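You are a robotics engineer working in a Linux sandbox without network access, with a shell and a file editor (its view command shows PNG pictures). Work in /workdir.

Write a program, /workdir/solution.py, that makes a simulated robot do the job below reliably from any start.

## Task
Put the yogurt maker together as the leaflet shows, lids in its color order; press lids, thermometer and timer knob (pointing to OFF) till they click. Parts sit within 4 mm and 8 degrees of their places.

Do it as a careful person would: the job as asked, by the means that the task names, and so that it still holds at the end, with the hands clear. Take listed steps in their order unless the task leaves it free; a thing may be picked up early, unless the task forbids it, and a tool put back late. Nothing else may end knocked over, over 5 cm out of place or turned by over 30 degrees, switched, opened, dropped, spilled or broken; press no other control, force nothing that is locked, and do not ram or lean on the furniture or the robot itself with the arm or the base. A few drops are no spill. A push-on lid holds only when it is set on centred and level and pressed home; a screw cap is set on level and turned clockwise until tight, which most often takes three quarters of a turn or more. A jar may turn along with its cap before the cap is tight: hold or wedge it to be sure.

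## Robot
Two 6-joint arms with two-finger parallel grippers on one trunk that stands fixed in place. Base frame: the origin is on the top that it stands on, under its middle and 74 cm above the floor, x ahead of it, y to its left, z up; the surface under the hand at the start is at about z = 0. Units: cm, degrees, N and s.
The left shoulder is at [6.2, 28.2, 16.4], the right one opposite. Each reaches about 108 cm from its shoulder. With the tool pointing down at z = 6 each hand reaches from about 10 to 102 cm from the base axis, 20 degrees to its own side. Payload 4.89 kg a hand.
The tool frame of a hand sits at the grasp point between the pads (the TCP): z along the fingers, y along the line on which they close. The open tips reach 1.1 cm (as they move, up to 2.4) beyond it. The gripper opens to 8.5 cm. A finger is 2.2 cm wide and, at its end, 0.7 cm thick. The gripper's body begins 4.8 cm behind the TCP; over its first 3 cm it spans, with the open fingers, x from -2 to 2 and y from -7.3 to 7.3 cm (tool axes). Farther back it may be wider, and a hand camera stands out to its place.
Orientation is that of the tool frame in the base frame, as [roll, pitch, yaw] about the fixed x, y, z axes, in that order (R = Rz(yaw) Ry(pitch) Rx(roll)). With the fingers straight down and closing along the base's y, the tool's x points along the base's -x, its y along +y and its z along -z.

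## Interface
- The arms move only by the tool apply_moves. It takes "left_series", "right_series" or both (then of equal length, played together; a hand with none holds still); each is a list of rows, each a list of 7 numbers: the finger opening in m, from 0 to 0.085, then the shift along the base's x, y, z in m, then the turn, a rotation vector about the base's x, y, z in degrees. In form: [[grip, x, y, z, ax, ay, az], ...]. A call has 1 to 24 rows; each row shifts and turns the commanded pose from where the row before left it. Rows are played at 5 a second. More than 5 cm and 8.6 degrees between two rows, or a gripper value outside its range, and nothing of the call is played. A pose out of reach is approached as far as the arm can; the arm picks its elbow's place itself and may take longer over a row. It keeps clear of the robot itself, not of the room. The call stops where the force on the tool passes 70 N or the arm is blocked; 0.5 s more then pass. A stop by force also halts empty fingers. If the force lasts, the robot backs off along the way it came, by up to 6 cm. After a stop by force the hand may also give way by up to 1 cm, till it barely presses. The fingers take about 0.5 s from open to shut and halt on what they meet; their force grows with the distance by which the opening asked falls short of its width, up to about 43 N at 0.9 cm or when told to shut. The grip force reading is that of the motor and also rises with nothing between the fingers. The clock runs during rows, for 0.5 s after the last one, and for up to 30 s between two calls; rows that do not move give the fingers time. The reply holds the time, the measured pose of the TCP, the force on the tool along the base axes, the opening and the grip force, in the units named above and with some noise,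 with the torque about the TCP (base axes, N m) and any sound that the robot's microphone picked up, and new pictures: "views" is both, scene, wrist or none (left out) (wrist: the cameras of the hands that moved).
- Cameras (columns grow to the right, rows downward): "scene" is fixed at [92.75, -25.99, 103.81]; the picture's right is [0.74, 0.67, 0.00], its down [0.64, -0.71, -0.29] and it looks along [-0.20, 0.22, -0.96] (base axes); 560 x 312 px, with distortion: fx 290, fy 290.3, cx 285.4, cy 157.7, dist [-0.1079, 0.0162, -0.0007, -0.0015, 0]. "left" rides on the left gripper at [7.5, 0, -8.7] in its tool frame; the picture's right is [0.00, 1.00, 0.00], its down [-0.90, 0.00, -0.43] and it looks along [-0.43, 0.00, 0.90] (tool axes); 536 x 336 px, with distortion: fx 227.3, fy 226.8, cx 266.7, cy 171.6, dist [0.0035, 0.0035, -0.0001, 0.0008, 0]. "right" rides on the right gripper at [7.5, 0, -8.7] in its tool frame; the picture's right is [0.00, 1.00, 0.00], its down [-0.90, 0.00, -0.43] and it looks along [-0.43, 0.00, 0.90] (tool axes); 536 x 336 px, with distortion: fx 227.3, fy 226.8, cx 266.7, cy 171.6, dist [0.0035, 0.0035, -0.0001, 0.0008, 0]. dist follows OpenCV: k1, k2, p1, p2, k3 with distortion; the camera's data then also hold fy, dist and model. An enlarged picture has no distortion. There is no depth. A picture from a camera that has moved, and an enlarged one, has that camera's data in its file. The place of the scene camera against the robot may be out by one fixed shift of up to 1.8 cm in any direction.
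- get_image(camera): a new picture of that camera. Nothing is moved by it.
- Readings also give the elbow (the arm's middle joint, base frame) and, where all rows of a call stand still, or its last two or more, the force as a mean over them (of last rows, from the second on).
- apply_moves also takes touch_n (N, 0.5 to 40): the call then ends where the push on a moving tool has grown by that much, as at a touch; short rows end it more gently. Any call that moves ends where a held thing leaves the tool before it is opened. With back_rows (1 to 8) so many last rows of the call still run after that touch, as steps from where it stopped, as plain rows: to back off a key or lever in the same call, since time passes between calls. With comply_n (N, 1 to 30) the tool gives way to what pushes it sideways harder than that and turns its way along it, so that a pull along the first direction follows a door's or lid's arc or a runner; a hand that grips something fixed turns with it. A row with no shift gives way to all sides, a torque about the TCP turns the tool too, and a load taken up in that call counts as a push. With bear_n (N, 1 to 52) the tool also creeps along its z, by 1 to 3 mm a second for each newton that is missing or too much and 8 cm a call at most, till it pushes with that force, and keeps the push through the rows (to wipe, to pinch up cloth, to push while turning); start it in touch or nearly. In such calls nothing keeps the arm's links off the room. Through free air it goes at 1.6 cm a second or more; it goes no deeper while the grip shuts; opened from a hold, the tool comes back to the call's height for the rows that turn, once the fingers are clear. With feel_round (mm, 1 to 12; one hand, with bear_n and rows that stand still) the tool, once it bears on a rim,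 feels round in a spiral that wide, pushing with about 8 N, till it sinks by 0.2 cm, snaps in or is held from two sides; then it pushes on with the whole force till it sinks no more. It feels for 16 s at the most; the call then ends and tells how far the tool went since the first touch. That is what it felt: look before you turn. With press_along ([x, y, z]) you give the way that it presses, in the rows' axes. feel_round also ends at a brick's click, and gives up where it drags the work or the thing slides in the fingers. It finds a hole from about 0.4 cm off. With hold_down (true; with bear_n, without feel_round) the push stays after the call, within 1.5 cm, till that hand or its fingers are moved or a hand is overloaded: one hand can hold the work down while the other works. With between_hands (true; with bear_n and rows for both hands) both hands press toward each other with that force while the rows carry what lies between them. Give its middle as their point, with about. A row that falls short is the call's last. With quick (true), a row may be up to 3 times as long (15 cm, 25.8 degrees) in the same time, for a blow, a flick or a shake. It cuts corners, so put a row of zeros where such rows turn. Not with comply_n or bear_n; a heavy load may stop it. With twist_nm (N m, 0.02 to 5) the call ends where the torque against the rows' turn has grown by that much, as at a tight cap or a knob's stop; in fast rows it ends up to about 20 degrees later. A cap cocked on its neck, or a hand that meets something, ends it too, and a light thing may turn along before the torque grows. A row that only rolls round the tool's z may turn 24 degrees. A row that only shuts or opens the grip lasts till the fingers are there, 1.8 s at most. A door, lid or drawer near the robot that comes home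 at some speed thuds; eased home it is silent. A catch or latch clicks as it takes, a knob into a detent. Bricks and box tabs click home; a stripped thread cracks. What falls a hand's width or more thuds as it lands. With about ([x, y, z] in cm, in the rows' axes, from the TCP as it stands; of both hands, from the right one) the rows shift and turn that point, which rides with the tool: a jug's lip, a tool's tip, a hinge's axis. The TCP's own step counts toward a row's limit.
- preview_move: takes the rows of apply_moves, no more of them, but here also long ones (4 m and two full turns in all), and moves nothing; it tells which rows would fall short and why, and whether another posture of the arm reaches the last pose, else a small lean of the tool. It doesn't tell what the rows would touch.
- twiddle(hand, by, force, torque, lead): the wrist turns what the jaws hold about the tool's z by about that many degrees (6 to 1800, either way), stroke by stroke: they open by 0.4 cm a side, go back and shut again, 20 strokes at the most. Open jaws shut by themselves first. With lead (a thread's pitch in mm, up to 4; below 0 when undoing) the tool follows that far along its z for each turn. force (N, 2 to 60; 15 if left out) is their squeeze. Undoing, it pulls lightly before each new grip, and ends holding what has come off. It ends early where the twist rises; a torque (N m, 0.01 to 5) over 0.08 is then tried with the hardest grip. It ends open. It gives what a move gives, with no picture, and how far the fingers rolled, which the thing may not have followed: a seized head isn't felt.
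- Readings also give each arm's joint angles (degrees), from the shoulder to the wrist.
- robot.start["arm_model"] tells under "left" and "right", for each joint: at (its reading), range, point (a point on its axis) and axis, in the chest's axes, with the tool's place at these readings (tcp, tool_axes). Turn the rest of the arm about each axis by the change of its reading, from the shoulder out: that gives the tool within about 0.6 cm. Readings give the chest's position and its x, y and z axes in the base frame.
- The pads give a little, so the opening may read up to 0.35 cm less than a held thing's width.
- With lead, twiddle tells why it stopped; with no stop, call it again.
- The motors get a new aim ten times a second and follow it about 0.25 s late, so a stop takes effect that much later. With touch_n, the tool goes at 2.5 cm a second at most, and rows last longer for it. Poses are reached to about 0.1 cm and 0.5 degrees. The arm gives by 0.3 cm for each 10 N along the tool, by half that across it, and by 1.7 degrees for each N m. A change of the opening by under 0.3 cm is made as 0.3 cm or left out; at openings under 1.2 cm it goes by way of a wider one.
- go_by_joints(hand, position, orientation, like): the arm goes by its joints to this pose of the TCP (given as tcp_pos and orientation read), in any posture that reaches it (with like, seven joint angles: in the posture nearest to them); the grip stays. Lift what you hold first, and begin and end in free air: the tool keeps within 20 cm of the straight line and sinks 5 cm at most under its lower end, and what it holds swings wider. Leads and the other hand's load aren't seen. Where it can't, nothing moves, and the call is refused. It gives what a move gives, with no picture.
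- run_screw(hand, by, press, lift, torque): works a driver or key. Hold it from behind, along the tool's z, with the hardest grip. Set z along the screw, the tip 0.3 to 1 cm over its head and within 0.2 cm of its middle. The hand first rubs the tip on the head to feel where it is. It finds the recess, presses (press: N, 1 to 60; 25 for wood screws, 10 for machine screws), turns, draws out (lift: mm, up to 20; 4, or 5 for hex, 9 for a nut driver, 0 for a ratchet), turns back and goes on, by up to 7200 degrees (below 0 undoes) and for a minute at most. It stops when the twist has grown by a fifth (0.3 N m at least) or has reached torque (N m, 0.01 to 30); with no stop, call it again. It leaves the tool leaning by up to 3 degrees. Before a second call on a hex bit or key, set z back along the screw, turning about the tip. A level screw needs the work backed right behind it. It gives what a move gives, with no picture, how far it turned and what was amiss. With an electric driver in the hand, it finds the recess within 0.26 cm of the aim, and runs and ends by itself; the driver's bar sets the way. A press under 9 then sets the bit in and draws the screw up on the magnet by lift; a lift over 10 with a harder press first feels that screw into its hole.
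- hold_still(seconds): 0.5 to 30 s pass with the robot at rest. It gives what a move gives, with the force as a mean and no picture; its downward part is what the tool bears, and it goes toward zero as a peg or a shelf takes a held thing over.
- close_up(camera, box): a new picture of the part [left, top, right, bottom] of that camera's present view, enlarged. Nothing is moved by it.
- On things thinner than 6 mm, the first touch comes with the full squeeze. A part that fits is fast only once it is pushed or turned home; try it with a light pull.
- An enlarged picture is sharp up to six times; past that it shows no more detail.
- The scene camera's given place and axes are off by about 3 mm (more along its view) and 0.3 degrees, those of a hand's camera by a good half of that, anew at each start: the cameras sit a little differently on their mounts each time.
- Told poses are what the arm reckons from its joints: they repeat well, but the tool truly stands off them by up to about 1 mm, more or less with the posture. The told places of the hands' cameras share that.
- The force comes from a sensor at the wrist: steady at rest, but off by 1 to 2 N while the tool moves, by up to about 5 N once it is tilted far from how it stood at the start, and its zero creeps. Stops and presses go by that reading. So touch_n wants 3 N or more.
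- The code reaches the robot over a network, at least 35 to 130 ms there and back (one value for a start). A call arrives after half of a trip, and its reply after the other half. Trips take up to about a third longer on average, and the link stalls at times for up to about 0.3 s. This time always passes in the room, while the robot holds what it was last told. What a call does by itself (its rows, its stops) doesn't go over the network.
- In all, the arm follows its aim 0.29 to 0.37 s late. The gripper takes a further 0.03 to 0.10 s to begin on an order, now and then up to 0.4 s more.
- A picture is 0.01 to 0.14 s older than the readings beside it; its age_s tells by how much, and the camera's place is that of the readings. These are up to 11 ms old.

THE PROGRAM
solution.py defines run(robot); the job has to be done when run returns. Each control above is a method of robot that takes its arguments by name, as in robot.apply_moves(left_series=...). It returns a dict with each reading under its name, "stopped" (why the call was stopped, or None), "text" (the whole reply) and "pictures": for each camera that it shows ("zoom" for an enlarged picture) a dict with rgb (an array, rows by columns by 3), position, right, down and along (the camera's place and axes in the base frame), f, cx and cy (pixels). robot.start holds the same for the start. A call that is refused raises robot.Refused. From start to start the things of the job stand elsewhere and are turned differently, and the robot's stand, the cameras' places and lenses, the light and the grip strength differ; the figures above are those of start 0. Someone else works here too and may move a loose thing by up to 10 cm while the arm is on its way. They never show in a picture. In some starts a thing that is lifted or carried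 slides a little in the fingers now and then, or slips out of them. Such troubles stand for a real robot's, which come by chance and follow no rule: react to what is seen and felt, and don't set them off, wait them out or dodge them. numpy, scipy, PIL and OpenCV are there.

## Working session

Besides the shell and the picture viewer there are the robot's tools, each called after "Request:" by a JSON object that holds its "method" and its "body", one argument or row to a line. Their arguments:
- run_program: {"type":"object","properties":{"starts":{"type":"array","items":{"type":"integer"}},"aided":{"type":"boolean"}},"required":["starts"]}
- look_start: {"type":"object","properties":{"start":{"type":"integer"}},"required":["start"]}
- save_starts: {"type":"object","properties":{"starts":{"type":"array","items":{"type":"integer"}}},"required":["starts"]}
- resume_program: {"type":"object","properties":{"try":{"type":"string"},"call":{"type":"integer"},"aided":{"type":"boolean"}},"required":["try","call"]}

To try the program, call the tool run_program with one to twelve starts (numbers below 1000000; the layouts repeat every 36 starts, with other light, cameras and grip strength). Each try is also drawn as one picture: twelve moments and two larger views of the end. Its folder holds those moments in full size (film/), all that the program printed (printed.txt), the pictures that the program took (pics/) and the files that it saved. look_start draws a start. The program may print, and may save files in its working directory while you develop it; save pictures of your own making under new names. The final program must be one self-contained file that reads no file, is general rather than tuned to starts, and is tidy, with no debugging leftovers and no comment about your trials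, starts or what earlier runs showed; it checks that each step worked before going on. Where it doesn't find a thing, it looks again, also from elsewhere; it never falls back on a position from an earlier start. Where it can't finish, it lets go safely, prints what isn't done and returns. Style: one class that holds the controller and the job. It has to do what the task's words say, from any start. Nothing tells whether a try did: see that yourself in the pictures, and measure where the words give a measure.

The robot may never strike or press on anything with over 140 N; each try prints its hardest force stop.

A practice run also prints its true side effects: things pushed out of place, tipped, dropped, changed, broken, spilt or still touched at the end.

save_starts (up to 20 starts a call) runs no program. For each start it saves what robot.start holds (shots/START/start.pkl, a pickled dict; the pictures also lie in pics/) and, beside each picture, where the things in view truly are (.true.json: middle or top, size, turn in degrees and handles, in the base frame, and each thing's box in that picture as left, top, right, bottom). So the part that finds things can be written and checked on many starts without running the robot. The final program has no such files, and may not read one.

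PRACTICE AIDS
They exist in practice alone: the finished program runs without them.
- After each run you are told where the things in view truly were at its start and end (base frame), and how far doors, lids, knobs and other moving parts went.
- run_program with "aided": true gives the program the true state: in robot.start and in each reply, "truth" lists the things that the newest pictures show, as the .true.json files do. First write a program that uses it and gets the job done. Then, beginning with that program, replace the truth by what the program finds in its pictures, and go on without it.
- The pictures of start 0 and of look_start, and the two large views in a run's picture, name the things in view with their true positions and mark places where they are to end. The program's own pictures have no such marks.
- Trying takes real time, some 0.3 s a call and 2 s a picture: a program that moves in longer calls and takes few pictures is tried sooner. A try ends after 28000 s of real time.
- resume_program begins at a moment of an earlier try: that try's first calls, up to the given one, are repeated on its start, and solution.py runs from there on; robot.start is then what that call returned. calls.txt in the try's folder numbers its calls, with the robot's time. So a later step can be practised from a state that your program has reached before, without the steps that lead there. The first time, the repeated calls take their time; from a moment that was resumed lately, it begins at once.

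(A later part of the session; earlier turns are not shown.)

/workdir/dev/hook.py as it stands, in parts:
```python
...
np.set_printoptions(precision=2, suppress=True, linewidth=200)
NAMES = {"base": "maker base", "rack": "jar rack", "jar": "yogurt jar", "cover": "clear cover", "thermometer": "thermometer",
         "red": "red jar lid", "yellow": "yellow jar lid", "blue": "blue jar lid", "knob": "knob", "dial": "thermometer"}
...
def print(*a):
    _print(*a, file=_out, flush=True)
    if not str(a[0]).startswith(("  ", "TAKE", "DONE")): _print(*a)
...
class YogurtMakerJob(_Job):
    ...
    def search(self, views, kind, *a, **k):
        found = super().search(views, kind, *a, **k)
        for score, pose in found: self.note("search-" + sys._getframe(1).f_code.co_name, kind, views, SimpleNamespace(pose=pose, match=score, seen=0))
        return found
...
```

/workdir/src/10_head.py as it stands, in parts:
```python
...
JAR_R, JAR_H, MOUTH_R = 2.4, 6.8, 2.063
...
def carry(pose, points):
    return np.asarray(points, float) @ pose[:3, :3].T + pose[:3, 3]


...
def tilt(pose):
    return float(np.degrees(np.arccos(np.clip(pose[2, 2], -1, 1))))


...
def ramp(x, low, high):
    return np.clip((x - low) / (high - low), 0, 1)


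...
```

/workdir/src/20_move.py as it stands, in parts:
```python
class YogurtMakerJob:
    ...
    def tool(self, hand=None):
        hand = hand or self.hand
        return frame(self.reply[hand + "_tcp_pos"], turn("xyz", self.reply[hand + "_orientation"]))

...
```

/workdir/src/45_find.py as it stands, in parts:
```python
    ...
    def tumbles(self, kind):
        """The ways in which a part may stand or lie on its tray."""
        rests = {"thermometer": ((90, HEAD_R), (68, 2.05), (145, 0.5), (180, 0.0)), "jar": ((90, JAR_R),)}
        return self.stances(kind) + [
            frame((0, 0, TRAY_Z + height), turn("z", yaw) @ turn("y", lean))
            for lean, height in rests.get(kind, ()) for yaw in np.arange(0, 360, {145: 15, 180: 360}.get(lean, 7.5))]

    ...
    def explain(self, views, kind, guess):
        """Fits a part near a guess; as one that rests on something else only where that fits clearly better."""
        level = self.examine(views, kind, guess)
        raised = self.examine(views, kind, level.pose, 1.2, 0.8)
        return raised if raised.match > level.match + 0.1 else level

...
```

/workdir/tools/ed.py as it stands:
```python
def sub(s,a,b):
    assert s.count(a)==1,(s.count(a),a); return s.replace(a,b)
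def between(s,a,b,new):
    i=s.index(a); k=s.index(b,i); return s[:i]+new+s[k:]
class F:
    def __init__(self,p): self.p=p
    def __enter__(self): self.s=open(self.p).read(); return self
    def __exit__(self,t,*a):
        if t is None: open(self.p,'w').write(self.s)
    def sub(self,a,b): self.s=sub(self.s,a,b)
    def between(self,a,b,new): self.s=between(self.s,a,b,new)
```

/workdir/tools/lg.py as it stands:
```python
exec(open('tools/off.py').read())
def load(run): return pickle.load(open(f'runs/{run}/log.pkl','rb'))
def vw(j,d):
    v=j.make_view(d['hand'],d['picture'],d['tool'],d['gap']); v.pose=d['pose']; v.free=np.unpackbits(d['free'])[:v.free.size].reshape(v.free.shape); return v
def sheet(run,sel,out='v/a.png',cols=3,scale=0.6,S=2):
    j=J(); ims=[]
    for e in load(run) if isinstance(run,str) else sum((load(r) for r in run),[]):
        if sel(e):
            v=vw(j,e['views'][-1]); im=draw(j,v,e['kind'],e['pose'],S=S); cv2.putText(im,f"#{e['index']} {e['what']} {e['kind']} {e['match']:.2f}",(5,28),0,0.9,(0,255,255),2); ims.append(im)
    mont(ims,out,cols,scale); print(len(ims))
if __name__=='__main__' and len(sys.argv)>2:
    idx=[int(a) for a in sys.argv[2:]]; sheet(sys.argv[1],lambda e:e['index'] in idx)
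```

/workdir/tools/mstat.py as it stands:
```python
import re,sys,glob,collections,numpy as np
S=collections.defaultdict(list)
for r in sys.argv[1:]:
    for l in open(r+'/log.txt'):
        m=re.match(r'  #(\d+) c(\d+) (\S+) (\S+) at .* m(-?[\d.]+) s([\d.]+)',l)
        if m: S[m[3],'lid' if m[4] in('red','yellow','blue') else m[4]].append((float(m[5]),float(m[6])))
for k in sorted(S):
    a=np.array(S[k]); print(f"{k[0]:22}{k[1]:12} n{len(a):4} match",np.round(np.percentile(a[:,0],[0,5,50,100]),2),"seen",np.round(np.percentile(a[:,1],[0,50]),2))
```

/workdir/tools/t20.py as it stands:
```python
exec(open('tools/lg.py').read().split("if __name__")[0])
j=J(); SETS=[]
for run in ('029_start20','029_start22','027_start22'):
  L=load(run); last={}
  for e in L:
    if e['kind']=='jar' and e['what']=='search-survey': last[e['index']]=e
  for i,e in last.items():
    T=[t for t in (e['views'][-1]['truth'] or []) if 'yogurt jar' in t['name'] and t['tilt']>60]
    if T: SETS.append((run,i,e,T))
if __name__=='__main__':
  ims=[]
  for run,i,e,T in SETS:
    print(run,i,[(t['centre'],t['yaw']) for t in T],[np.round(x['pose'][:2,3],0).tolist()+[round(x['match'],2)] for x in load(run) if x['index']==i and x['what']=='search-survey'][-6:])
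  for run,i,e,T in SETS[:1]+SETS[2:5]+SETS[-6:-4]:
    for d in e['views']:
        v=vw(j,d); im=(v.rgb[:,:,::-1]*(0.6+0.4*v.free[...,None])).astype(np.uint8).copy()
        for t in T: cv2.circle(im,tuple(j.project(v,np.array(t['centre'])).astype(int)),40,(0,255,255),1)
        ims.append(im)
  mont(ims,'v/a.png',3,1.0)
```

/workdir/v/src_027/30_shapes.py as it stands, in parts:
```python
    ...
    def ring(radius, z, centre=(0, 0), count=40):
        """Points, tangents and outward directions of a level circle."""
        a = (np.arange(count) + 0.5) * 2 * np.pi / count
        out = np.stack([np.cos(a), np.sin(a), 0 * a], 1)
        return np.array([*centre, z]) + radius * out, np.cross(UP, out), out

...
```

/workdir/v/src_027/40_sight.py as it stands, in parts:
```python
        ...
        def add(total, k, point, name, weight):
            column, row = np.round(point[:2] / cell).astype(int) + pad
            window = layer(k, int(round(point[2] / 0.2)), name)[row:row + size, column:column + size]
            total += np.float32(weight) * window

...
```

View /workdir/v/a.png

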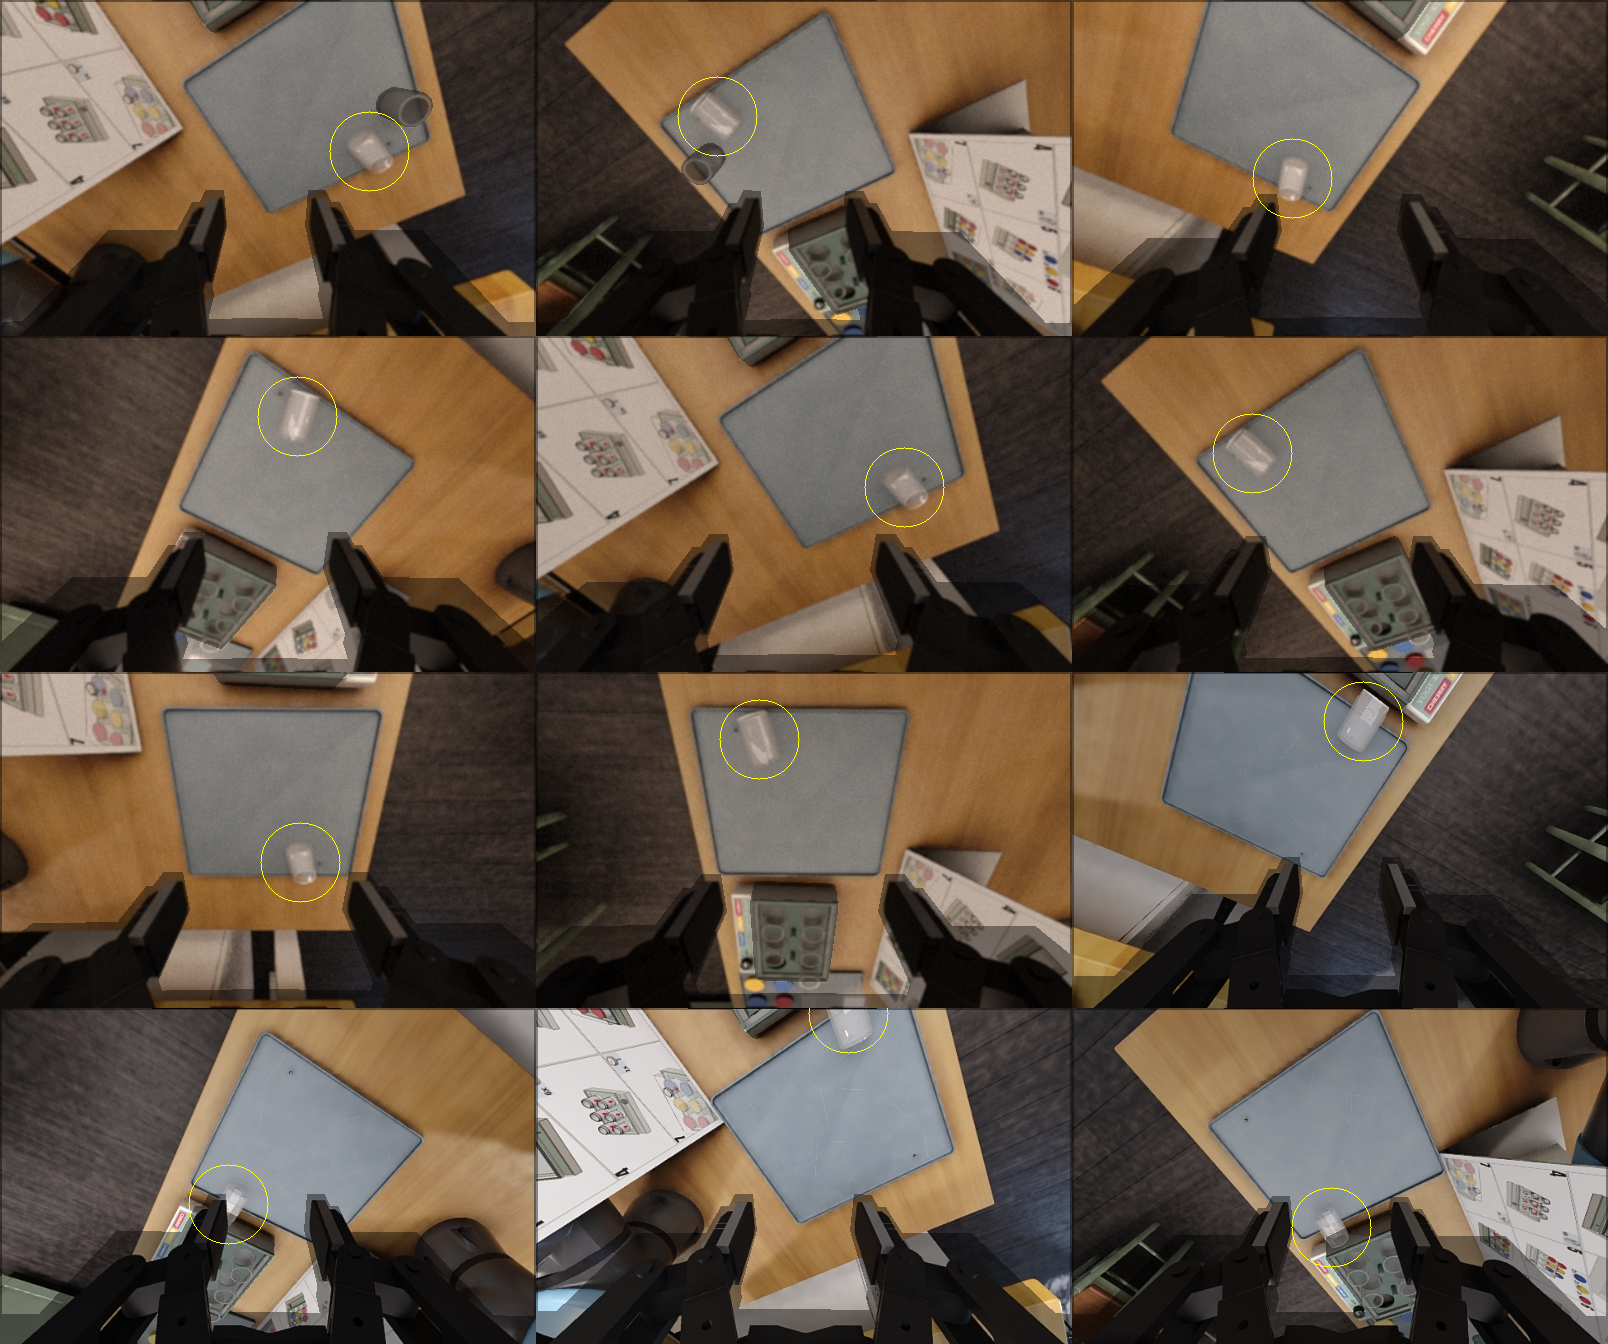

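```bash
cd /workdir && cat > tools/t21.py <<'EOF'
__name__='x'
exec(open('tools/t20.py').read())
P0=J.patches; C0=J.cue
def variant(name):
    def patches(self,kind,lying):
        if kind!='jar' or not lying: return P0(self,kind,lying)
        inside=np.array([(0,y,z) for y in (-1.5,-0.5,0.5,1.5) for z in (0.8,2.4,4.0,5.6)],float)
        out=np.array([(0,y,z) for y in (-3.4,3.4) for z in (0.5,2,3.5,5,6.5)]+[(0,y,z) for y in (-1.5,0,1.5) for z in (-2,8.8)],float)
        g={'a':[(inside,'glass',1),(out,'glass',-1)],
           'b':[(inside,'glass',1),(out,'glass',-1),(self.ring(MOUTH_R,JAR_H,count=20)[0],'line',1)],
           'c':[(inside,'milk',1),(out,'milk',-1)],
           'd':[(inside,'milk',1),(out,'milk',-1),(inside,'glass',1)]}
        return g[name]
    J.patches=patches
def cue(name,rgb,cell):
    if name=='milk':
        level=np.log(cv2.GaussianBlur(rgb,(0,0),0.6)+8)[...,2]; n=2*int(round(8/cell/2))+1
        return ramp(cv2.morphologyEx(level,cv2.MORPH_TOPHAT,np.ones((n,n),np.uint8)),0.05,0.2)
    return C0(name,rgb,cell)
J.cue=staticmethod(cue)
for name in sys.argv[1:]:
    variant(name); R=[]
    for run,i,e,T in SETS:
        V=[vw(j,d) for d in e['views']]; base=[t for t in e['views'][-1]['truth'] if 'maker base' in t['name']]
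        c=np.array({'20':(64.1,-1.9),'22':(50.3,-11.8)}[run[-2:]])+(4,-30)
        F=j.search(V,'jar',j.tumbles('jar')[1:],c,22,6,5.0); d=[np.linalg.norm(carry(p,(0,0,3.4))[:2]-T[0]['centre'][:2]) for s,p in F]
        k=int(np.argmin(d)); oth=max(s for (s,p),x in zip(F,d) if x>5)
        m=[j.explain(V,'jar',p).match for s,p in F]
        print(name,run,i,f"rank {k} d {d[k]:.1f} s {F[k][0]:.2f} other {oth:.2f} | m {m[k]:.2f} other {max(a for a,x in zip(m,d) if x>5):.2f}",flush=True)
EOF
(python3 tools/t21.py a b > /tmp/o1.txt & python3 tools/t21.py c d > /tmp/o2.txt; wait); cat /tmp/o1.txt /tmp/o2.txt
```

```text
a 029_start20 93 rank 0 d 0.1 s 0.61 other 0.42 | m 0.58 other 0.26
a 029_start20 117 rank 0 d 0.2 s 0.65 other 0.39 | m 0.53 other 0.23
a 029_start20 131 rank 0 d 0.3 s 0.66 other 0.36 | m 0.54 other 0.24
a 029_start20 145 rank 1 d 0.3 s 0.66 other 0.41 | m 0.52 other 0.23
a 029_start20 159 rank 0 d 0.4 s 0.65 other 0.39 | m 0.53 other 0.41
a 029_start20 173 rank 1 d 0.3 s 0.62 other 0.37 | m 0.53 other 0.27
a 029_start20 187 rank 1 d 0.1 s 0.64 other 0.40 | m 0.56 other 0.23
a 029_start20 201 rank 0 d 0.3 s 0.66 other 0.42 | m 0.53 other 0.22
a 029_start22 90 rank 0 d 0.0 s 0.64 other 0.38 | m 0.69 other 0.25
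a 029_start22 115 rank 0 d 0.8 s 0.43 other 0.39 | m 0.69 other 0.30
a 029_start22 129 rank 0 d 3.1 s 0.42 other 0.38 | m 0.26 other 0.30
a 029_start22 143 rank 0 d 0.6 s 0.46 other 0.42 | m 0.72 other 0.43
a 029_start22 157 rank 0 d 0.3 s 0.46 other 0.35 | m 0.74 other 0.29
a 027_start22 168 rank 1 d 0.0 s 0.72 other 0.38 | m 0.59 other 0.33
a 027_start22 178 rank 0 d 0.2 s 0.66 other 0.35 | m 0.68 other 0.46
b 029_start20 93 rank 0 d 0.1 s 0.26 other 0.24 | m 0.57 other 0.44
b 029_start20 117 rank 0 d 0.2 s 0.26 other 0.16 | m 0.53 other 0.31
b 029_start20 131 rank 0 d 0.1 s 0.30 other 0.20 | m 0.55 other 0.36
b 029_start20 145 rank 0 d 0.1 s 0.31 other 0.17 | m 0.55 other 0.48
b 029_start20 159 rank 0 d 0.2 s 0.26 other 0.20 | m 0.54 other 0.44
b 029_start20 173 rank 0 d 0.2 s 0.32 other 0.17 | m 0.49 other 0.83
b 029_start20 187 rank 1 d 0.1 s 0.23 other 0.14 | m 0.56 other 0.60
b 029_start20 201 rank 0 d 0.1 s 0.26 other 0.18 | m 0.57 other 0.57
b 029_start22 90 rank 0 d 0.1 s 0.39 other 0.21 | m 0.68 other 0.51
b 029_start22 115 rank 0 d 0.2 s 0.33 other 0.21 | m 0.68 other 0.78
b 029_start22 129 rank 0 d 0.8 s 0.25 other 0.17 | m 0.48 other 0.51
b 029_start22 143 rank 0 d 0.1 s 0.33 other 0.19 | m 0.54 other 0.61
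b 029_start22 157 rank 0 d 0.3 s 0.34 other 0.15 | m 0.75 other 0.55
b 027_start22 168 rank 1 d 0.0 s 0.29 other 0.18 | m 0.59 other 0.32
b 027_start22 178 rank 0 d 0.2 s 0.53 other 0.18 | m 0.67 other 0.49
c 029_start20 93 rank 0 d 0.1 s 0.62 other 0.35 | m 0.58 other 0.27
c 029_start20 117 rank 0 d 0.3 s 0.64 other 0.39 | m 0.54 other 0.42
c 029_start20 131 rank 1 d 0.1 s 0.67 other 0.38 | m 0.55 other 0.32
c 029_start20 145 rank 1 d 0.2 s 0.62 other 0.37 | m 0.52 other 0.25
c 029_start20 159 rank 0 d 0.4 s 0.67 other 0.40 | m 0.54 other 0.41
c 029_start20 173 rank 1 d 0.3 s 0.67 other 0.38 | m 0.53 other 0.26
c 029_start20 187 rank 1 d 0.1 s 0.64 other 0.41 | m 0.57 other 0.35
c 029_start20 201 rank 0 d 0.3 s 0.66 other 0.45 | m 0.53 other 0.40
c 029_start22 90 rank 1 d 0.2 s 0.60 other 0.35 | m 0.68 other 0.44
c 029_start22 115 rank 1 d 0.1 s 0.49 other 0.36 | m 0.55 other 0.25
c 029_start22 129 rank 1 d 0.9 s 0.41 other 0.39 | m 0.75 other 0.36
c 029_start22 143 rank 1 d 0.1 s 0.49 other 0.40 | m 0.57 other 0.49
c 029_start22 157 rank 1 d 0.3 s 0.54 other 0.40 | m 0.40 other 0.44
c 027_start22 168 rank 1 d 0.0 s 0.70 other 0.37 | m 0.59 other 0.17
c 027_start22 178 rank 1 d 0.3 s 0.64 other 0.36 | m 0.67 other 0.34
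d 029_start20 93 rank 0 d 0.1 s 0.72 other 0.48 | m 0.58 other 0.40
d 029_start20 117 rank 0 d 0.3 s 0.73 other 0.47 | m 0.54 other 0.42
d 029_start20 131 rank 1 d 0.1 s 0.75 other 0.51 | m 0.55 other 0.32
d 029_start20 145 rank 1 d 0.2 s 0.72 other 0.50 | m 0.52 other 0.26
d 029_start20 159 rank 0 d 0.4 s 0.75 other 0.53 | m 0.54 other 0.39
d 029_start20 173 rank 1 d 0.3 s 0.75 other 0.49 | m 0.53 other 0.47
d 029_start20 187 rank 1 d 0.1 s 0.73 other 0.51 | m 0.57 other 0.34
d 029_start20 201 rank 0 d 0.3 s 0.75 other 0.58 | m 0.56 other 0.40
d 029_start22 90 rank 1 d 0.2 s 0.70 other 0.50 | m 0.68 other 0.47
d 029_start22 115 rank 1 d 0.6 s 0.58 other 0.51 | m 0.55 other 0.28
d 029_start22 129 rank 0 d 2.1 s 0.54 other 0.52 | m 0.39 other 0.36
d 029_start22 143 rank 0 d 0.4 s 0.61 other 0.53 | m 0.77 other 0.49
d 029_start22 157 rank 0 d 0.3 s 0.64 other 0.50 | m 0.68 other 0.30
d 027_start22 168 rank 1 d 0.0 s 0.77 other 0.51 | m 0.59 other 0.27
d 027_start22 178 rank 1 d 0.3 s 0.73 other 0.51 | m 0.67 other 0.29
```

```bash
cd /workdir && python3 tools/mstat.py runs/029_start20 | grep -E "jar|rack|knob"; grep -E " (sight|take) jar" runs/029_start20/log.txt | awk '$0 !~ /tilt (8|9|10)[0-9]/' | cut -c1-150 | head -40; grep -n "c49[0-9]\|c5[0-9][0-9]" runs/029_start22/log.txt | grep -v search | cut -c1-170 | tail -62
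```

```text
check_load            jar          n  14 match [0.69 0.7  0.78 0.87] seen [0.76 0.8 ]
check_load            knob         n   2 match [0.92 0.92 0.92 0.93] seen [0.68 0.68]
check_load            rack         n   4 match [0.62 0.63 0.68 0.8 ] seen [0.42 0.42]
find_seat             rack         n   5 match [0.76 0.76 0.77 0.85] seen [0.52 0.58]
put                   jar          n   5 match [0.7  0.71 0.77 0.79] seen [1. 1.]
put                   knob         n   1 match [0.93 0.93 0.93 0.93] seen [1. 1.]
put                   rack         n   1 match [0.79 0.79 0.79 0.79] seen [0.71 0.71]
search-sight          jar          n 162 match [0.13 0.17 0.27 0.98] seen [0. 0.]
search-sight          knob         n   1 match [0.81 0.81 0.81 0.81] seen [0. 0.]
search-sight          rack         n   1 match [0.91 0.91 0.91 0.91] seen [0. 0.]
search-survey         jar          n  87 match [0.05 0.11 0.28 0.92] seen [0. 0.]
search-survey         knob         n   1 match [0.77 0.77 0.77 0.77] seen [0. 0.]
search-survey         rack         n   1 match [0.98 0.98 0.98 0.98] seen [0. 0.]
sight                 jar          n 314 match [0.07 0.12 0.22 0.89] seen [0.42 0.98]
sight                 knob         n   1 match [0.94 0.94 0.94 0.94] seen [1. 1.]
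sight                 rack         n   1 match [0.94 0.94 0.94 0.94] seen [0.88 0.88]
survey                jar          n 108 match [0.1  0.13 0.26 0.58] seen [0.3  0.52]
take                  jar          n  20 match [0.63 0.76 0.84 0.9 ] seen [0.77 0.91]
take                  knob         n   2 match [0.78 0.79 0.84 0.89] seen [0.7  0.85]
take                  rack         n   2 match [0.74 0.74 0.76 0.79] seen [0.42 0.55]
  #26 c81 sight jar at [ 67.61 -20.13   0.5 ] yaw 0.0 tilt 0.0 m0.80 s1.00 err [0.01 0.07 0.  ] yaw -8.0 truetilt 0
  #27 c84 take jar at [ 67.59 -20.11   0.5 ] yaw 0.0 tilt 0.0 m0.85 s1.00 err [-0.01  0.09  0.  ] yaw -8.0 truetilt 0
  #28 c88 take jar at [ 67.56 -20.11   0.5 ] yaw 0.0 tilt 0.0 m0.88 s0.81 err [-0.04 -0.01  0.  ] yaw -8.0 truetilt 0
  #31 c100 sight jar at [ 67.51 -20.11   0.5 ] yaw 0.0 tilt 0.0 m0.85 s1.00 err [ 0.01 -0.01  0.  ] yaw -12.0 truetilt 0
  #32 c103 take jar at [ 67.49 -20.11   0.5 ] yaw 0.0 tilt 0.0 m0.86 s1.00 err [-0.01 -0.01  0.  ] yaw -12.0 truetilt 0
  #33 c106 take jar at [ 67.49 -20.11   0.5 ] yaw 0.0 tilt 0.0 m0.84 s0.78 err [-0.01 -0.01  0.  ] yaw -12.0 truetilt 0
  #38 c122 sight jar at [ 75.08 -21.31   0.5 ] yaw 0.0 tilt 0.0 m0.79 s1.00 err [-0.02 -0.01  0.  ] yaw -89.0 truetilt 0
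  #39 c125 take jar at [ 75.14 -21.34   0.5 ] yaw 0.0 tilt 0.0 m0.90 s1.00 err [ 0.04 -0.04  0.  ] yaw -89.0 truetilt 0
  #40 c130 take jar at [ 75.16 -21.28   0.5 ] yaw 0.0 tilt 0.0 m0.89 s0.80 err [0.06 0.02 0.  ] yaw -90.0 truetilt 0
  #55 c170 sight jar at [ 67.11 -29.14   0.5 ] yaw 0.0 tilt 0.0 m0.82 s1.00 err [0.01 0.06 0.  ] yaw -89.0 truetilt 0
  #56 c173 take jar at [ 67.15 -29.18   0.5 ] yaw 0.0 tilt 0.0 m0.90 s1.00 err [0.05 0.02 0.  ] yaw -89.0 truetilt 0
  #57 c176 take jar at [ 67.1  -29.21   0.5 ] yaw 0.0 tilt 0.0 m0.90 s0.80 err [ 0.   -0.01  0.  ] yaw -90.0 truetilt 0
  #62 c190 sight jar at [ 75.05 -29.26   0.5 ] yaw 0.0 tilt 0.0 m0.89 s1.00 err [ 0.05 -0.06  0.  ] yaw -89.0 truetilt 0
  #63 c193 take jar at [ 75.   -29.22   0.5 ] yaw 0.0 tilt 0.0 m0.81 s1.00 err [ 0.   -0.02  0.  ] yaw -89.0 truetilt 0
  #64 c197 take jar at [ 75.04 -29.21   0.5 ] yaw 0.0 tilt 0.0 m0.79 s0.80 err [0.04 0.09 0.  ] yaw -89.0 truetilt 0
  #67 c209 sight jar at [ 75.11 -20.62   0.5 ] yaw 0.0 tilt 0.0 m0.75 s1.00 err [0.01 0.08 0.  ] yaw -89.0 truetilt 0
  #70 c216 sight jar at [ 75.12 -20.69   0.5 ] yaw 0.0 tilt 0.0 m0.78 s1.00 err [0.02 0.01 0.  ] yaw -89.0 truetilt 0
  #70 c216 sight jar at [ 75.12 -20.7    0.56] yaw -0.0 tilt 0.3 m0.82 s1.00 err [0.02 0.01 0.06] yaw -89.0 truetilt 0
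  #71 c219 take jar at [ 75.09 -20.62   0.5 ] yaw 0.0 tilt 0.0 m0.79 s1.00 err [-0.01  0.08  0.  ] yaw -89.0 truetilt 0
  #72 c223 take jar at [ 75.05 -20.63   0.5 ] yaw 0.0 tilt 0.0 m0.63 s0.81 err [-0.05 -0.03  0.  ] yaw -89.0 truetilt 0
  #77 c237 sight jar at [ 73.68 -25.75   0.5 ] yaw 0.0 tilt 0.0 m0.82 s1.00 err [-0.02  0.05  0.  ] yaw -81.0 truetilt 0
  #78 c240 take jar at [ 73.68 -25.75   0.5 ] yaw 0.0 tilt 0.0 m0.87 s1.00 err [-0.02  0.05  0.  ] yaw -81.0 truetilt 0
  #79 c248 take jar at [ 73.66 -25.74   0.5 ] yaw 0.0 tilt 0.0 m0.82 s0.77 err [-0.04 -0.04  0.  ] yaw -81.0 truetilt 0
  #82 c260 sight jar at [ 73.38 -22.09   0.5 ] yaw 0.0 tilt 0.0 m0.83 s1.00 err [-0.02  0.01  0.  ] yaw -76.0 truetilt 0
  #83 c263 take jar at [ 73.38 -22.08   0.5 ] yaw 0.0 tilt 0.0 m0.87 s1.00 err [-0.02  0.02  0.  ] yaw -76.0 truetilt 0
  #84 c270 take jar at [ 73.34 -22.1    0.5 ] yaw 0.0 tilt 0.0 m0.81 s0.77 err [0.04 0.   0.  ] yaw -76.0 truetilt 0
  #89 c283 sight jar at [ 67.08 -37.07   0.5 ] yaw 0.0 tilt 0.0 m0.81 s1.00 err [0.08 0.03 0.  ] yaw -89.0 truetilt 0
  #90 c286 take jar at [ 67.06 -37.02   0.5 ] yaw 0.0 tilt 0.0 m0.84 s1.00 err [0.06 0.08 0.  ] yaw -89.0 truetilt 0
  #91 c294 take jar at [ 67.08 -36.94   0.5 ] yaw 0.0 tilt 0.0 m0.77 s0.82 err [-0.02 -0.04  0.  ] yaw -90.0 truetilt 0
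  #106 c334 sight jar at [ 74.96 -37.13   0.5 ] yaw 0.0 tilt 0.0 m0.73 s1.00 err [ 0.06 -0.03  0.  ] yaw -89.0 truetilt 0
  #109 c340 sight jar at [ 74.95 -37.17   0.5 ] yaw 0.0 tilt 0.0 m0.66 s1.00 err [ 0.05 -0.07  0.  ] yaw -89.0 truetilt 0
  #109 c340 sight jar at [ 74.96 -37.2    0.55] yaw -0.0 tilt 0.4 m0.72 s1.00 err [ 0.05 -0.08  0.05] yaw -89.0 truetilt 0
  #109 c340 sight jar at [ 76.53 -39.26   1.67] yaw -91.2 tilt 78.2 m0.27 s0.84 err [ 1.5  -5.49 -1.54] yaw 179.8 truetilt 0
  #110 c343 take jar at [ 74.99 -37.14   0.5 ] yaw 0.0 tilt 0.0 m0.84 s1.00 err [ 0.09 -0.04  0.  ] yaw -89.0 truetilt 0
  #111 c349 take jar at [ 74.95 -37.15   0.5 ] yaw 0.0 tilt 0.0 m0.77 s0.81 err [0.05 0.05 0.  ] yaw -90.0 truetilt 0
  #193 c560 sight jar at [ 49.23 -19.16   1.59] yaw -178.0 tilt 78.0 m0.22 s0.77 err [-13.99 -10.43  -3.3 ] yaw 159.0 truetilt 0
549:  #155 c497 sight jar at [ 77.98 -59.24   2.9 ] yaw -51.0 tilt 90.0 m0.14 s0.72 err [ 24.92 -33.38  -0.4 ] yaw 140.0 truetilt 81
550:  #155 c497 sight jar at [ 77.36 -58.29   2.63] yaw -50.8 tilt 89.1 m0.13 s0.90 err [ 24.31 -32.42  -0.61] yaw 140.2 truetilt 81
551:NOT SIGHTED jar c497
560:  #157 c505 survey jar at [ 55.11 -32.19   2.9 ] yaw 88.2 tilt 90.0 m0.53 s0.71 err [-0.08 -0.29 -0.4 ] yaw -80.8 truetilt 81
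561:  #157 c505 survey jar at [ 55.16 -32.     3.16] yaw 88.6 tilt 84.5 m0.74 s0.59 err [-0.06 -0.12  0.18] yaw -80.4 truetilt 81
562:  #157 c505 survey jar at [ 69.43 -21.04   2.9 ] yaw -179.1 tilt 90.0 m0.30 s0.73 err [11.93 -2.2  -2.7 ] yaw 87.9 truetilt 0
563:  #157 c505 survey jar at [ 69.7  -20.31   3.42] yaw 3.3 tilt 96.8 m0.31 s0.73 err [12.23 -1.56 -2.59] yaw -89.7 truetilt 0
564:  #157 c505 survey jar at [ 65.47 -27.13   2.9 ] yaw 129.9 tilt 90.0 m0.28 s0.74 err [ 7.99  3.98 -0.4 ] yaw -39.1 truetilt 81
565:  #157 c505 survey jar at [ 65.62 -27.75   3.21] yaw -48.6 tilt 99.5 m0.31 s0.80 err [ 8.05  3.21 -0.65] yaw 142.4 truetilt 81
566:  #157 c505 survey jar at [ 60.83 -30.89   2.9 ] yaw 92.3 tilt 90.0 m0.34 s0.76 err [ 5.39  1.01 -0.4 ] yaw -76.7 truetilt 81
567:  #157 c505 survey jar at [ 60.83 -30.87   2.89] yaw -87.8 tilt 90.6 m0.34 s0.77 err [ 5.41  1.03 -0.45] yaw 103.2 truetilt 81
568:  #157 c505 survey jar at [ 60.54 -24.06   2.9 ] yaw 88.5 tilt 90.0 m0.66 s0.27 err [ 6.53 -1.76 -2.7 ] yaw -4.5 truetilt 0
569:  #157 c505 survey jar at [ 61.58 -23.78   2.8 ] yaw -88.7 tilt 97.1 m0.44 s0.34 err [ 7.33 -1.51 -3.22] yaw 178.3 truetilt 0
570:  #157 c505 survey jar at [ 73.83 -49.45   2.9 ] yaw -10.9 tilt 90.0 m0.31 s0.58 err [ 21.86 -21.6   -0.4 ] yaw -179.9 truetilt 81
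571:  #157 c505 survey jar at [ 73.37 -49.64   3.78] yaw 171.4 tilt 94.0 m0.32 s0.64 err [ 21.44 -21.5    0.24] yaw 2.4 truetilt 81
576:  #160 c512 sight jar at [ 55.13 -29.65   2.9 ] yaw 89.3 tilt 90.0 m0.32 s1.00 err [-0.13  2.25 -0.4 ] yaw -79.7 truetilt 81
577:  #160 c512 sight jar at [ 55.16 -30.6    3.32] yaw -90.1 tilt 95.8 m0.39 s1.00 err [-0.03  1.28 -0.32] yaw 100.9 truetilt 81
578:  #160 c512 sight jar at [ 54.74 -29.54   2.9 ] yaw 85.9 tilt 90.0 m0.29 s1.00 err [-0.32  2.35 -0.4 ] yaw -83.1 truetilt 81
579:  #160 c512 sight jar at [ 55.21 -29.55   3.43] yaw -93.7 tilt 93.9 m0.43 s1.00 err [-0.02  2.34 -0.1 ] yaw 97.3 truetilt 81
580:  #160 c512 sight jar at [ 55.18 -29.43   2.9 ] yaw 90.4 tilt 90.0 m0.30 s1.00 err [-0.15  2.47 -0.4 ] yaw -78.6 truetilt 81
581:  #160 c512 sight jar at [ 55.22 -29.55   3.49] yaw -89.5 tilt 93.8 m0.43 s1.00 err [ 0.01  2.34 -0.03] yaw 101.5 truetilt 81
582:  #160 c512 sight jar at [ 55.03 -32.2    2.9 ] yaw 87.1 tilt 90.0 m0.38 s1.00 err [-0.09 -0.3  -0.4 ] yaw -81.9 truetilt 81
583:  #160 c512 sight jar at [ 55.1  -31.99   2.78] yaw 87.3 tilt 80.6 m0.79 s1.00 err [-0.06 -0.13  0.03] yaw -81.7 truetilt 81
585:  #161 c514 check_base base at [ 50.31 -11.72   0.  ] yaw 88.9 tilt 0.0 m0.89 s0.79 err [-0.04 -0.06 -0.05] yaw -0.1 truetilt 0
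586:  #161 c514 check_base base at [ 50.31 -11.72   0.  ] yaw 88.9 tilt 0.0 m0.89 s0.79 err [-0.04 -0.06 -0.05] yaw -0.1 truetilt 0
591:  #164 c520 sight jar at [ 55.11 -31.95   2.78] yaw 87.4 tilt 80.6 m0.73 s1.00 err [-0.05 -0.1   0.03] yaw -81.6 truetilt 81
592:  #164 c520 sight jar at [ 55.11 -31.93   2.73] yaw 87.4 tilt 80.0 m0.73 s1.00 err [-0.05 -0.09  0.02] yaw -81.6 truetilt 81
593:  #164 c520 sight jar at [ 55.16 -29.59   2.9 ] yaw 87.9 tilt 90.0 m0.33 s1.00 err [-0.02  2.3  -0.4 ] yaw -81.1 truetilt 81
594:  #164 c520 sight jar at [ 55.11 -30.53   3.41] yaw -92.4 tilt 95.7 m0.36 s1.00 err [ 0.05  1.35 -0.23] yaw 98.6 truetilt 81
595:  #164 c520 sight jar at [ 55.16 -29.59   2.9 ] yaw 90.0 tilt 90.0 m0.33 s1.00 err [-0.14  2.31 -0.4 ] yaw -79.0 truetilt 81
596:  #164 c520 sight jar at [ 55.17 -29.47   3.25] yaw 86.4 tilt 88.7 m0.36 s1.00 err [0.07 2.42 0.03] yaw -82.6 truetilt 81
597:  #164 c520 sight jar at [ 55.57 -29.39   2.9 ] yaw 95.8 tilt 90.0 m0.29 s1.00 err [-0.08  2.5  -0.4 ] yaw -73.2 truetilt 81
598:  #164 c520 sight jar at [ 55.21 -29.52   3.42] yaw -85.0 tilt 92.7 m0.41 s1.00 err [ 0.01  2.38 -0.03] yaw 106.0 truetilt 81
599:TAKE jar c520 t=1051.3 yaw 88 lean 5 room 2.90
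600:  #165 c523 take jar at [ 55.07 -31.96   2.78] yaw 87.1 tilt 80.6 m0.69 s0.85 err [-0.08 -0.11  0.03] yaw -81.9 truetilt 81
601:  #166 c531 take jar at [ 54.98 -32.07   2.78] yaw 88.3 tilt 80.6 m0.75 s0.68 err [-0.04 -0.22  0.03] yaw -81.7 truetilt 81
603:  c535 sink left 0.05 F [0.0, 0.3, 0.6] T [-0.05, 0.01, 0.03]
608:  #169 c544 sight jar at [ 53.61 -42.43   2.9 ] yaw 89.9 tilt 90.0 m0.71 s1.00 err [ 0.01 -0.13  0.1 ] yaw -90.1 truetilt 90
609:  #169 c544 sight jar at [ 53.63 -42.42   2.88] yaw 85.6 tilt 89.9 m0.68 s1.00 err [ 0.01 -0.12  0.08] yaw -94.4 truetilt 90
610:  #169 c544 sight jar at [ 53.61 -42.43   2.9 ] yaw 89.8 tilt 90.0 m0.70 s1.00 err [ 0.02 -0.13  0.1 ] yaw -90.2 truetilt 90
611:  #169 c544 sight jar at [ 53.62 -42.43   2.87] yaw 87.8 tilt 89.8 m0.70 s1.00 err [ 0.01 -0.13  0.08] yaw -92.2 truetilt 90
612:  #169 c544 sight jar at [ 53.35 -42.42   2.9 ] yaw 88.5 tilt 90.0 m0.48 s1.00 err [-0.16 -0.12  0.1 ] yaw -91.5 truetilt 90
613:  #169 c544 sight jar at [ 53.61 -42.43   2.87] yaw 88.1 tilt 89.6 m0.72 s1.00 err [ 0.01 -0.13  0.1 ] yaw -91.9 truetilt 90
614:  #169 c544 sight jar at [ 55.4  -41.96   2.9 ] yaw 125.7 tilt 90.0 m0.17 s1.00 err [-0.18 -0.3   0.1 ] yaw -54.3 truetilt 90
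615:  #169 c544 sight jar at [ 54.28 -42.14   2.48] yaw 120.2 tilt 87.3 m0.22 s1.00 err [-0.83 -0.2  -0.16] yaw -59.8 truetilt 90
616:TAKE jar c544 t=1099.7 yaw 90 lean 45 room 3.90
617:  #170 c547 take jar at [ 53.61 -42.42   2.87] yaw 88.3 tilt 89.6 m0.81 s0.88 err [ 0.   -0.12  0.1 ] yaw -91.7 truetilt 90
618:  #171 c550 take jar at [ 53.62 -42.42   2.87] yaw 87.9 tilt 89.6 m0.77 s0.72 err [ 0.04 -0.13  0.1 ] yaw -92.1 truetilt 90
620:  c554 sink left -0.10 F [-1.3, -0.7, 1.7] T [-0.07, -0.06, -0.03]
622:  #172 c558 sight jar at [ 53.61 -38.73   0.5 ] yaw 0.0 tilt 0.0 m0.89 s1.00 err [ 0.01 -0.03  0.  ] yaw -76.0 truetilt 0
623:TAKE jar c558 t=1134.1 yaw 0 lean 0 room 8.94
624:  #173 c561 take jar at [ 53.59 -38.74   0.5 ] yaw 0.0 tilt 0.0 m0.87 s1.00 err [-0.01 -0.04  0.  ] yaw -76.0 truetilt 0
625:  #174 c568 take jar at [ 53.64 -38.8    0.5 ] yaw 0.0 tilt 0.0 m0.84 s0.78 err [0.04 0.   0.  ] yaw -76.0 truetilt 0
627:  #175 c571 check_load jar at [56.86 -2.43 11.11] yaw 39.7 tilt 0.5 m0.62 s0.77 err [-0.11 -0.23  0.61] yaw -75.3 truetilt 0
628:  #175 c571 check_load jar at [56.96 -2.27 10.5 ] yaw 39.7 tilt 0.5 m0.85 s0.81 err [-0.01 -0.07 -0.  ] yaw -75.3 truetilt 0
629:  #175 c571 check_load jar at [56.97 -2.26 10.52] yaw 39.7 tilt 0.3 m0.87 s0.81 err [-0.01 -0.07  0.02] yaw -75.3 truetilt 0
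630:SLID jar c571 [0.09 0.02 0.61] [ 0.  0. -0.] gap 4.65
631:  #176 c572 find_seat rack at [ 50.37 -11.69   2.21] yaw 88.6 tilt 0.0 m0.83 s0.51 err [-0.03 -0.09  0.01] yaw 179.6 truetilt 0
632:  #177 c575 check_load jar at [54.48 -4.61  5.08] yaw 39.6 tilt 0.1 m0.75 s0.81 err [-0.02 -0.02 -0.02] yaw -75.4 truetilt 0
634:  c580 sink left 0.00 F [0.0, 1.4, 0.6] T [-0.15, -0.02, 0.03]
635:  #178 c583 put jar at [54.51 -4.59  2.21] yaw 88.6 tilt 0.0 m0.82 s1.00 err [ 0.01 -0.09  0.01] yaw -26.4 truetilt 0
636:DONE jar c583 t=1169.0 in base [ 7.21 -4.06  2.21]
```

```bash
cd /workdir && cat > /tmp/e3.py <<'EOF'
exec(open('tools/ed.py').read())
with F('src/30_shapes.py') as f:
    f.between('''            return [(self.ring(MOUTH_R, JAR_H, count=20)[0], "line", 1),
                    (np.concatenate([self.ring(1.2''', '''        if kind == "jar":
            return [(self.ring(MOUTH_R, JAR_H, count=28)''', '''            inside = [(0, y, z) for y in (-1.5, -0.5, 0.5, 1.5) for z in (0.8, 2.4, 4.0, 5.6)]
            beside = [(0, y, z) for y in (-3.4, 3.4) for z in (0.5, 2.0, 3.5, 5.0, 6.5)]
            beyond = [(0, y, z) for y in (-1.5, 0, 1.5) for z in (-2.0, JAR_H + 2.0)]
            return [(inside, "glass", 1), (beside + beyond, "glass", -1)]
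''')
EOF
python3 /tmp/e3.py; cat > tools/t19.py <<'EOF'
exec(open('tools/lg.py').read().split("if __name__")[0])
j=J()
for run in sys.argv[1:]:
  L=load(run); seen=set(); n=0
  for e in L:
    if e['kind']=='jar' and e['what']=='search-sight' and e['index'] not in seen and len(e['views'])==3:
        seen.add(e['index']); V=[vw(j,d) for d in e['views']]
        v=V[1]; place=np.array([*v.tool[:2,3],0.5]); t=time.time()
        TT=[t for t in e['views'][-1]['truth'] if 'yogurt jar' in t['name']]
        near=[t for t in TT if np.linalg.norm(place[:2]-t['centre'][:2])<4 and t['centre'][2]<5]
        found=j.search(V,'jar',j.tumbles('jar'),place,3.5+1,4,1.0)
        fits=[j.explain(V,'jar',p) for _,p in found]; f=max(fits,key=lambda f:f.match)
        c=carry(f.pose,(0,0,3.4)); T=min(TT,key=lambda t:np.linalg.norm(c-t['centre']),default=dict(tilt=-1,centre=c+9))
        if near or f.match>0.4: print(run[-2:],e['index'],'TRUE ' if near else 'false',f"m {f.match:.2f} s {f.seen:.2f} tilt {tilt(f.pose):.0f}/{T['tilt']} err {np.linalg.norm(c-T['centre']):.2f} at {c}",np.array([x.match for x in fits]),np.array([s for s,_ in found]),flush=True)
EOF
(timeout 550 python3 tools/t19.py 027_start22 029_start22 > /tmp/o1.txt & timeout 550 python3 tools/t19.py 027_start20 029_start20 > /tmp/o2.txt; wait); cat /tmp/o1.txt /tmp/o2.txt
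```

```text
22 56 false m 0.44 s 0.96 tilt 88/0 err 1.11 at [ 59.51 -47.4    3.03] [0.44 0.11 0.19 0.27] [0.23 0.21 0.21 0.2 ]
22 60 TRUE  m 0.93 s 1.00 tilt 17/17 err 0.08 at [ 57.85 -28.12   4.35] [0.93 0.26 0.22 0.25] [0.67 0.27 0.27 0.26]
22 80 TRUE  m 0.93 s 1.00 tilt 0/0 err 0.09 at [ 54.24 -33.46   3.9 ] [0.93 0.92 0.26 0.29] [0.97 0.62 0.27 0.24]
22 86 false m 0.42 s 0.74 tilt 90/0 err 6.88 at [ 60.31 -19.53   2.9 ] [0.42 0.29 0.34 0.39] [0.24 0.22 0.21 0.19]
22 89 false m 0.43 s 0.72 tilt 86/0 err 3.46 at [ 45.22 -20.41   2.86] [0.31 0.43 0.32 0.27] [0.29 0.28 0.26 0.25]
22 98 false m 0.53 s 1.00 tilt 87/0 err 2.90 at [ 55.31 -20.09   3.25] [0.43 0.53 0.23 0.28] [0.27 0.27 0.25 0.24]
22 118 TRUE  m 0.92 s 1.00 tilt 16/16 err 0.05 at [ 58.07 -28.18   4.37] [0.92 0.92 0.23 0.25] [0.94 0.64 0.28 0.27]
22 124 TRUE  m 0.92 s 1.00 tilt 16/16 err 0.02 at [ 58.08 -28.21   4.4 ] [0.88 0.92 0.27 0.26] [0.91 0.62 0.29 0.27]
22 133 false m 0.83 s 0.97 tilt 0/0 err 0.09 at [ 59.02 -47.29   3.9 ] [0.83 0.17 0.24 0.14] [0.91 0.23 0.2  0.2 ]
22 145 TRUE  m 0.92 s 1.00 tilt 16/16 err 0.11 at [ 58.25 -28.28   4.35] [0.85 0.92 0.27 0.26] [0.93 0.67 0.33 0.29]
22 151 false m 0.50 s 0.88 tilt 90/0 err 7.81 at [ 60.69 -20.53   1.99] [0.5  0.3  0.26 0.32] [0.24 0.21 0.21 0.2 ]
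22 171 TRUE  m 0.74 s 1.00 tilt 90/90 err 0.06 at [ 58.66 -50.86   2.9 ] [0.45 0.74 0.4  0.45] [0.6  0.59 0.53 0.51]
22 176 TRUE  m 0.94 s 1.00 tilt 15/15 err 0.12 at [ 58.45 -28.36   4.31] [0.94 0.26 0.21 0.23] [0.69 0.36 0.3  0.29]
22 181 TRUE  m 0.70 s 1.00 tilt 90/90 err 0.05 at [ 58.68 -50.86   2.9 ] [0.7  0.42 0.42 0.37] [0.59 0.58 0.53 0.5 ]
22 184 false m 0.42 s 0.95 tilt 90/0 err 7.05 at [ 60.39 -19.75   2.9 ] [0.42 0.25 0.27 0.22] [0.24 0.24 0.24 0.23]
22 191 TRUE  m 0.93 s 1.00 tilt 15/15 err 0.11 at [ 58.46 -28.38   4.33] [0.93 0.27 0.18 0.24] [0.69 0.36 0.29 0.29]
22 195 TRUE  m 0.71 s 1.00 tilt 90/90 err 0.07 at [ 58.64 -50.87   2.9 ] [0.4  0.71 0.37 0.4 ] [0.59 0.59 0.53 0.51]
22 200 TRUE  m 0.69 s 1.00 tilt 90/90 err 0.06 at [ 53.26 -36.85   2.9 ] [0.69 0.39 0.39 0.68] [0.55 0.54 0.51 0.48]
22 204 TRUE  m 0.71 s 1.00 tilt 90/90 err 0.13 at [ 53.4  -36.88   2.9 ] [0.71 0.4  0.4  0.71] [0.58 0.57 0.51 0.51]
22 208 TRUE  m 0.71 s 1.00 tilt 90/90 err 0.07 at [ 53.63 -36.92   2.9 ] [0.71 0.38 0.42 0.71] [0.57 0.56 0.51 0.5 ]
22 212 TRUE  m 0.71 s 1.00 tilt 90/90 err 0.03 at [ 53.68 -36.92   2.9 ] [0.71 0.43 0.4  0.71] [0.58 0.57 0.51 0.5 ]
22 46 TRUE  m 0.84 s 1.00 tilt 16/16 err 0.07 at [ 57.98 -28.17   4.4 ] [0.84 0.25 0.22 0.21] [0.63 0.27 0.27 0.26]
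22 49 TRUE  m 0.90 s 1.00 tilt 15/16 err 0.08 at [ 57.97 -28.17   4.41] [0.9  0.28 0.26 0.26] [0.63 0.27 0.27 0.26]
22 93 TRUE  m 0.58 s 1.00 tilt 90/90 err 0.07 at [ 52.02 -52.43   2.9 ] [0.58 0.42 0.43 0.5 ] [0.5  0.48 0.44 0.43]
22 103 TRUE  m 0.64 s 1.00 tilt 90/90 err 0.09 at [ 52.02 -52.45   2.96] [0.58 0.42 0.64 0.38] [0.53 0.5  0.45 0.45]
22 108 TRUE  m 0.65 s 1.00 tilt 90/90 err 0.12 at [ 51.14 -39.11   2.9 ] [0.65 0.41 0.41 0.35] [0.67 0.64 0.58 0.56]
22 118 false m 0.44 s 0.64 tilt 97/81 err 0.62 at [ 54.4  -28.27   2.72] [0.29 0.44 0.35 0.34] [0.25 0.22 0.2  0.2 ]
22 121 TRUE  m 0.70 s 1.00 tilt 81/81 err 0.16 at [ 54.53 -28.43   3.35] [0.7  0.43 0.69 0.36] [0.37 0.37 0.31 0.29]
22 132 TRUE  m 0.70 s 1.00 tilt 79/81 err 0.14 at [ 54.54 -28.4    3.37] [0.67 0.44 0.7  0.26] [0.42 0.39 0.34 0.33]
22 146 TRUE  m 0.74 s 1.00 tilt 80/81 err 0.14 at [ 54.89 -28.54   3.35] [0.72 0.43 0.73 0.74] [0.42 0.41 0.33 0.33]
22 152 false m 0.70 s 0.98 tilt 81/81 err 0.21 at [ 55.03 -28.59   3.33] [0.41 0.7  0.22 0.34] [0.26 0.26 0.23 0.23]
22 160 TRUE  m 0.79 s 1.00 tilt 81/81 err 0.15 at [ 55.24 -28.63   3.33] [0.79 0.48 0.37 0.46] [0.44 0.41 0.35 0.34]
22 164 TRUE  m 0.74 s 1.00 tilt 80/81 err 0.11 at [ 55.25 -28.59   3.32] [0.74 0.45 0.74 0.35] [0.42 0.4  0.35 0.34]
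22 169 TRUE  m 0.71 s 1.00 tilt 90/90 err 0.16 at [ 53.61 -39.03   2.9 ] [0.71 0.4  0.71 0.43] [0.64 0.62 0.54 0.53]
20 57 TRUE  m 0.63 s 1.00 tilt 0/0 err 0.02 at [ 66.92 -20.5    3.9 ] [0.63 0.14 0.06 0.18] [0.58 0.28 0.28 0.27]
20 67 TRUE  m 0.61 s 1.00 tilt 0/0 err 0.02 at [ 66.92 -20.5    3.9 ] [0.61 0.14 0.15 0.04] [0.59 0.27 0.27 0.27]
20 76 false m 0.74 s 0.99 tilt 0/0 err 0.05 at [ 74.93 -37.15   3.9 ] [0.74 0.31 0.12 0.28] [0.92 0.25 0.22 0.22]
20 89 TRUE  m 0.66 s 1.00 tilt 0/0 err 0.01 at [ 66.91 -20.5    3.9 ] [0.66 0.07 0.14 0.17] [0.59 0.28 0.27 0.26]
20 99 TRUE  m 0.61 s 1.00 tilt 0/0 err 0.03 at [ 66.93 -20.5    3.9 ] [0.61 0.17 0.14 0.07] [0.58 0.26 0.25 0.25]
20 51 false m 0.65 s 0.98 tilt 0/0 err 0.06 at [ 74.94 -37.14   3.9 ] [0.65 0.31 0.22 0.28] [0.9  0.24 0.22 0.22]
20 54 false m 0.67 s 0.89 tilt 0/0 err 0.10 at [ 74.96 -37.18   3.9 ] [0.67 0.12 0.2  0.18] [0.61 0.22 0.2  0.2 ]
20 70 TRUE  m 0.78 s 1.00 tilt 0/0 err 0.02 at [ 75.12 -20.69   3.9 ] [0.78 0.18 0.15 0.21] [0.89 0.26 0.26 0.25]
20 102 false m 0.69 s 0.99 tilt 0/0 err 0.07 at [ 74.94 -37.16   3.9 ] [0.69 0.26 0.18 0.29] [0.91 0.22 0.22 0.21]
20 105 TRUE  m 0.64 s 0.89 tilt 0/0 err 0.13 at [ 74.91 -37.18   4.  ] [0.64 0.45 0.35 0.25] [0.69 0.39 0.35 0.33]
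20 109 TRUE  m 0.66 s 1.00 tilt 0/0 err 0.09 at [ 74.95 -37.17   3.9 ] [0.66 0.19 0.09 0.17] [0.9  0.23 0.22 0.22]
20 134 TRUE  m 0.56 s 1.00 tilt 90/90 err 0.18 at [ 68.39 -42.28   3.03] [0.56 0.34 0.36 0.28] [0.49 0.48 0.44 0.43]
20 148 TRUE  m 0.44 s 1.00 tilt 90/90 err 0.12 at [ 68.4  -42.28   2.9 ] [0.44 0.33 0.31 0.38] [0.53 0.52 0.48 0.47]
20 179 TRUE  m 0.46 s 1.00 tilt 90/90 err 0.03 at [ 68.41 -42.37   2.9 ] [0.46 0.34 0.37 0.29] [0.53 0.52 0.47 0.46]
20 190 TRUE  m 0.49 s 1.00 tilt 90/90 err 0.11 at [ 68.42 -42.29   2.9 ] [0.49 0.34 0.32 0.43] [0.54 0.53 0.48 0.48]
```

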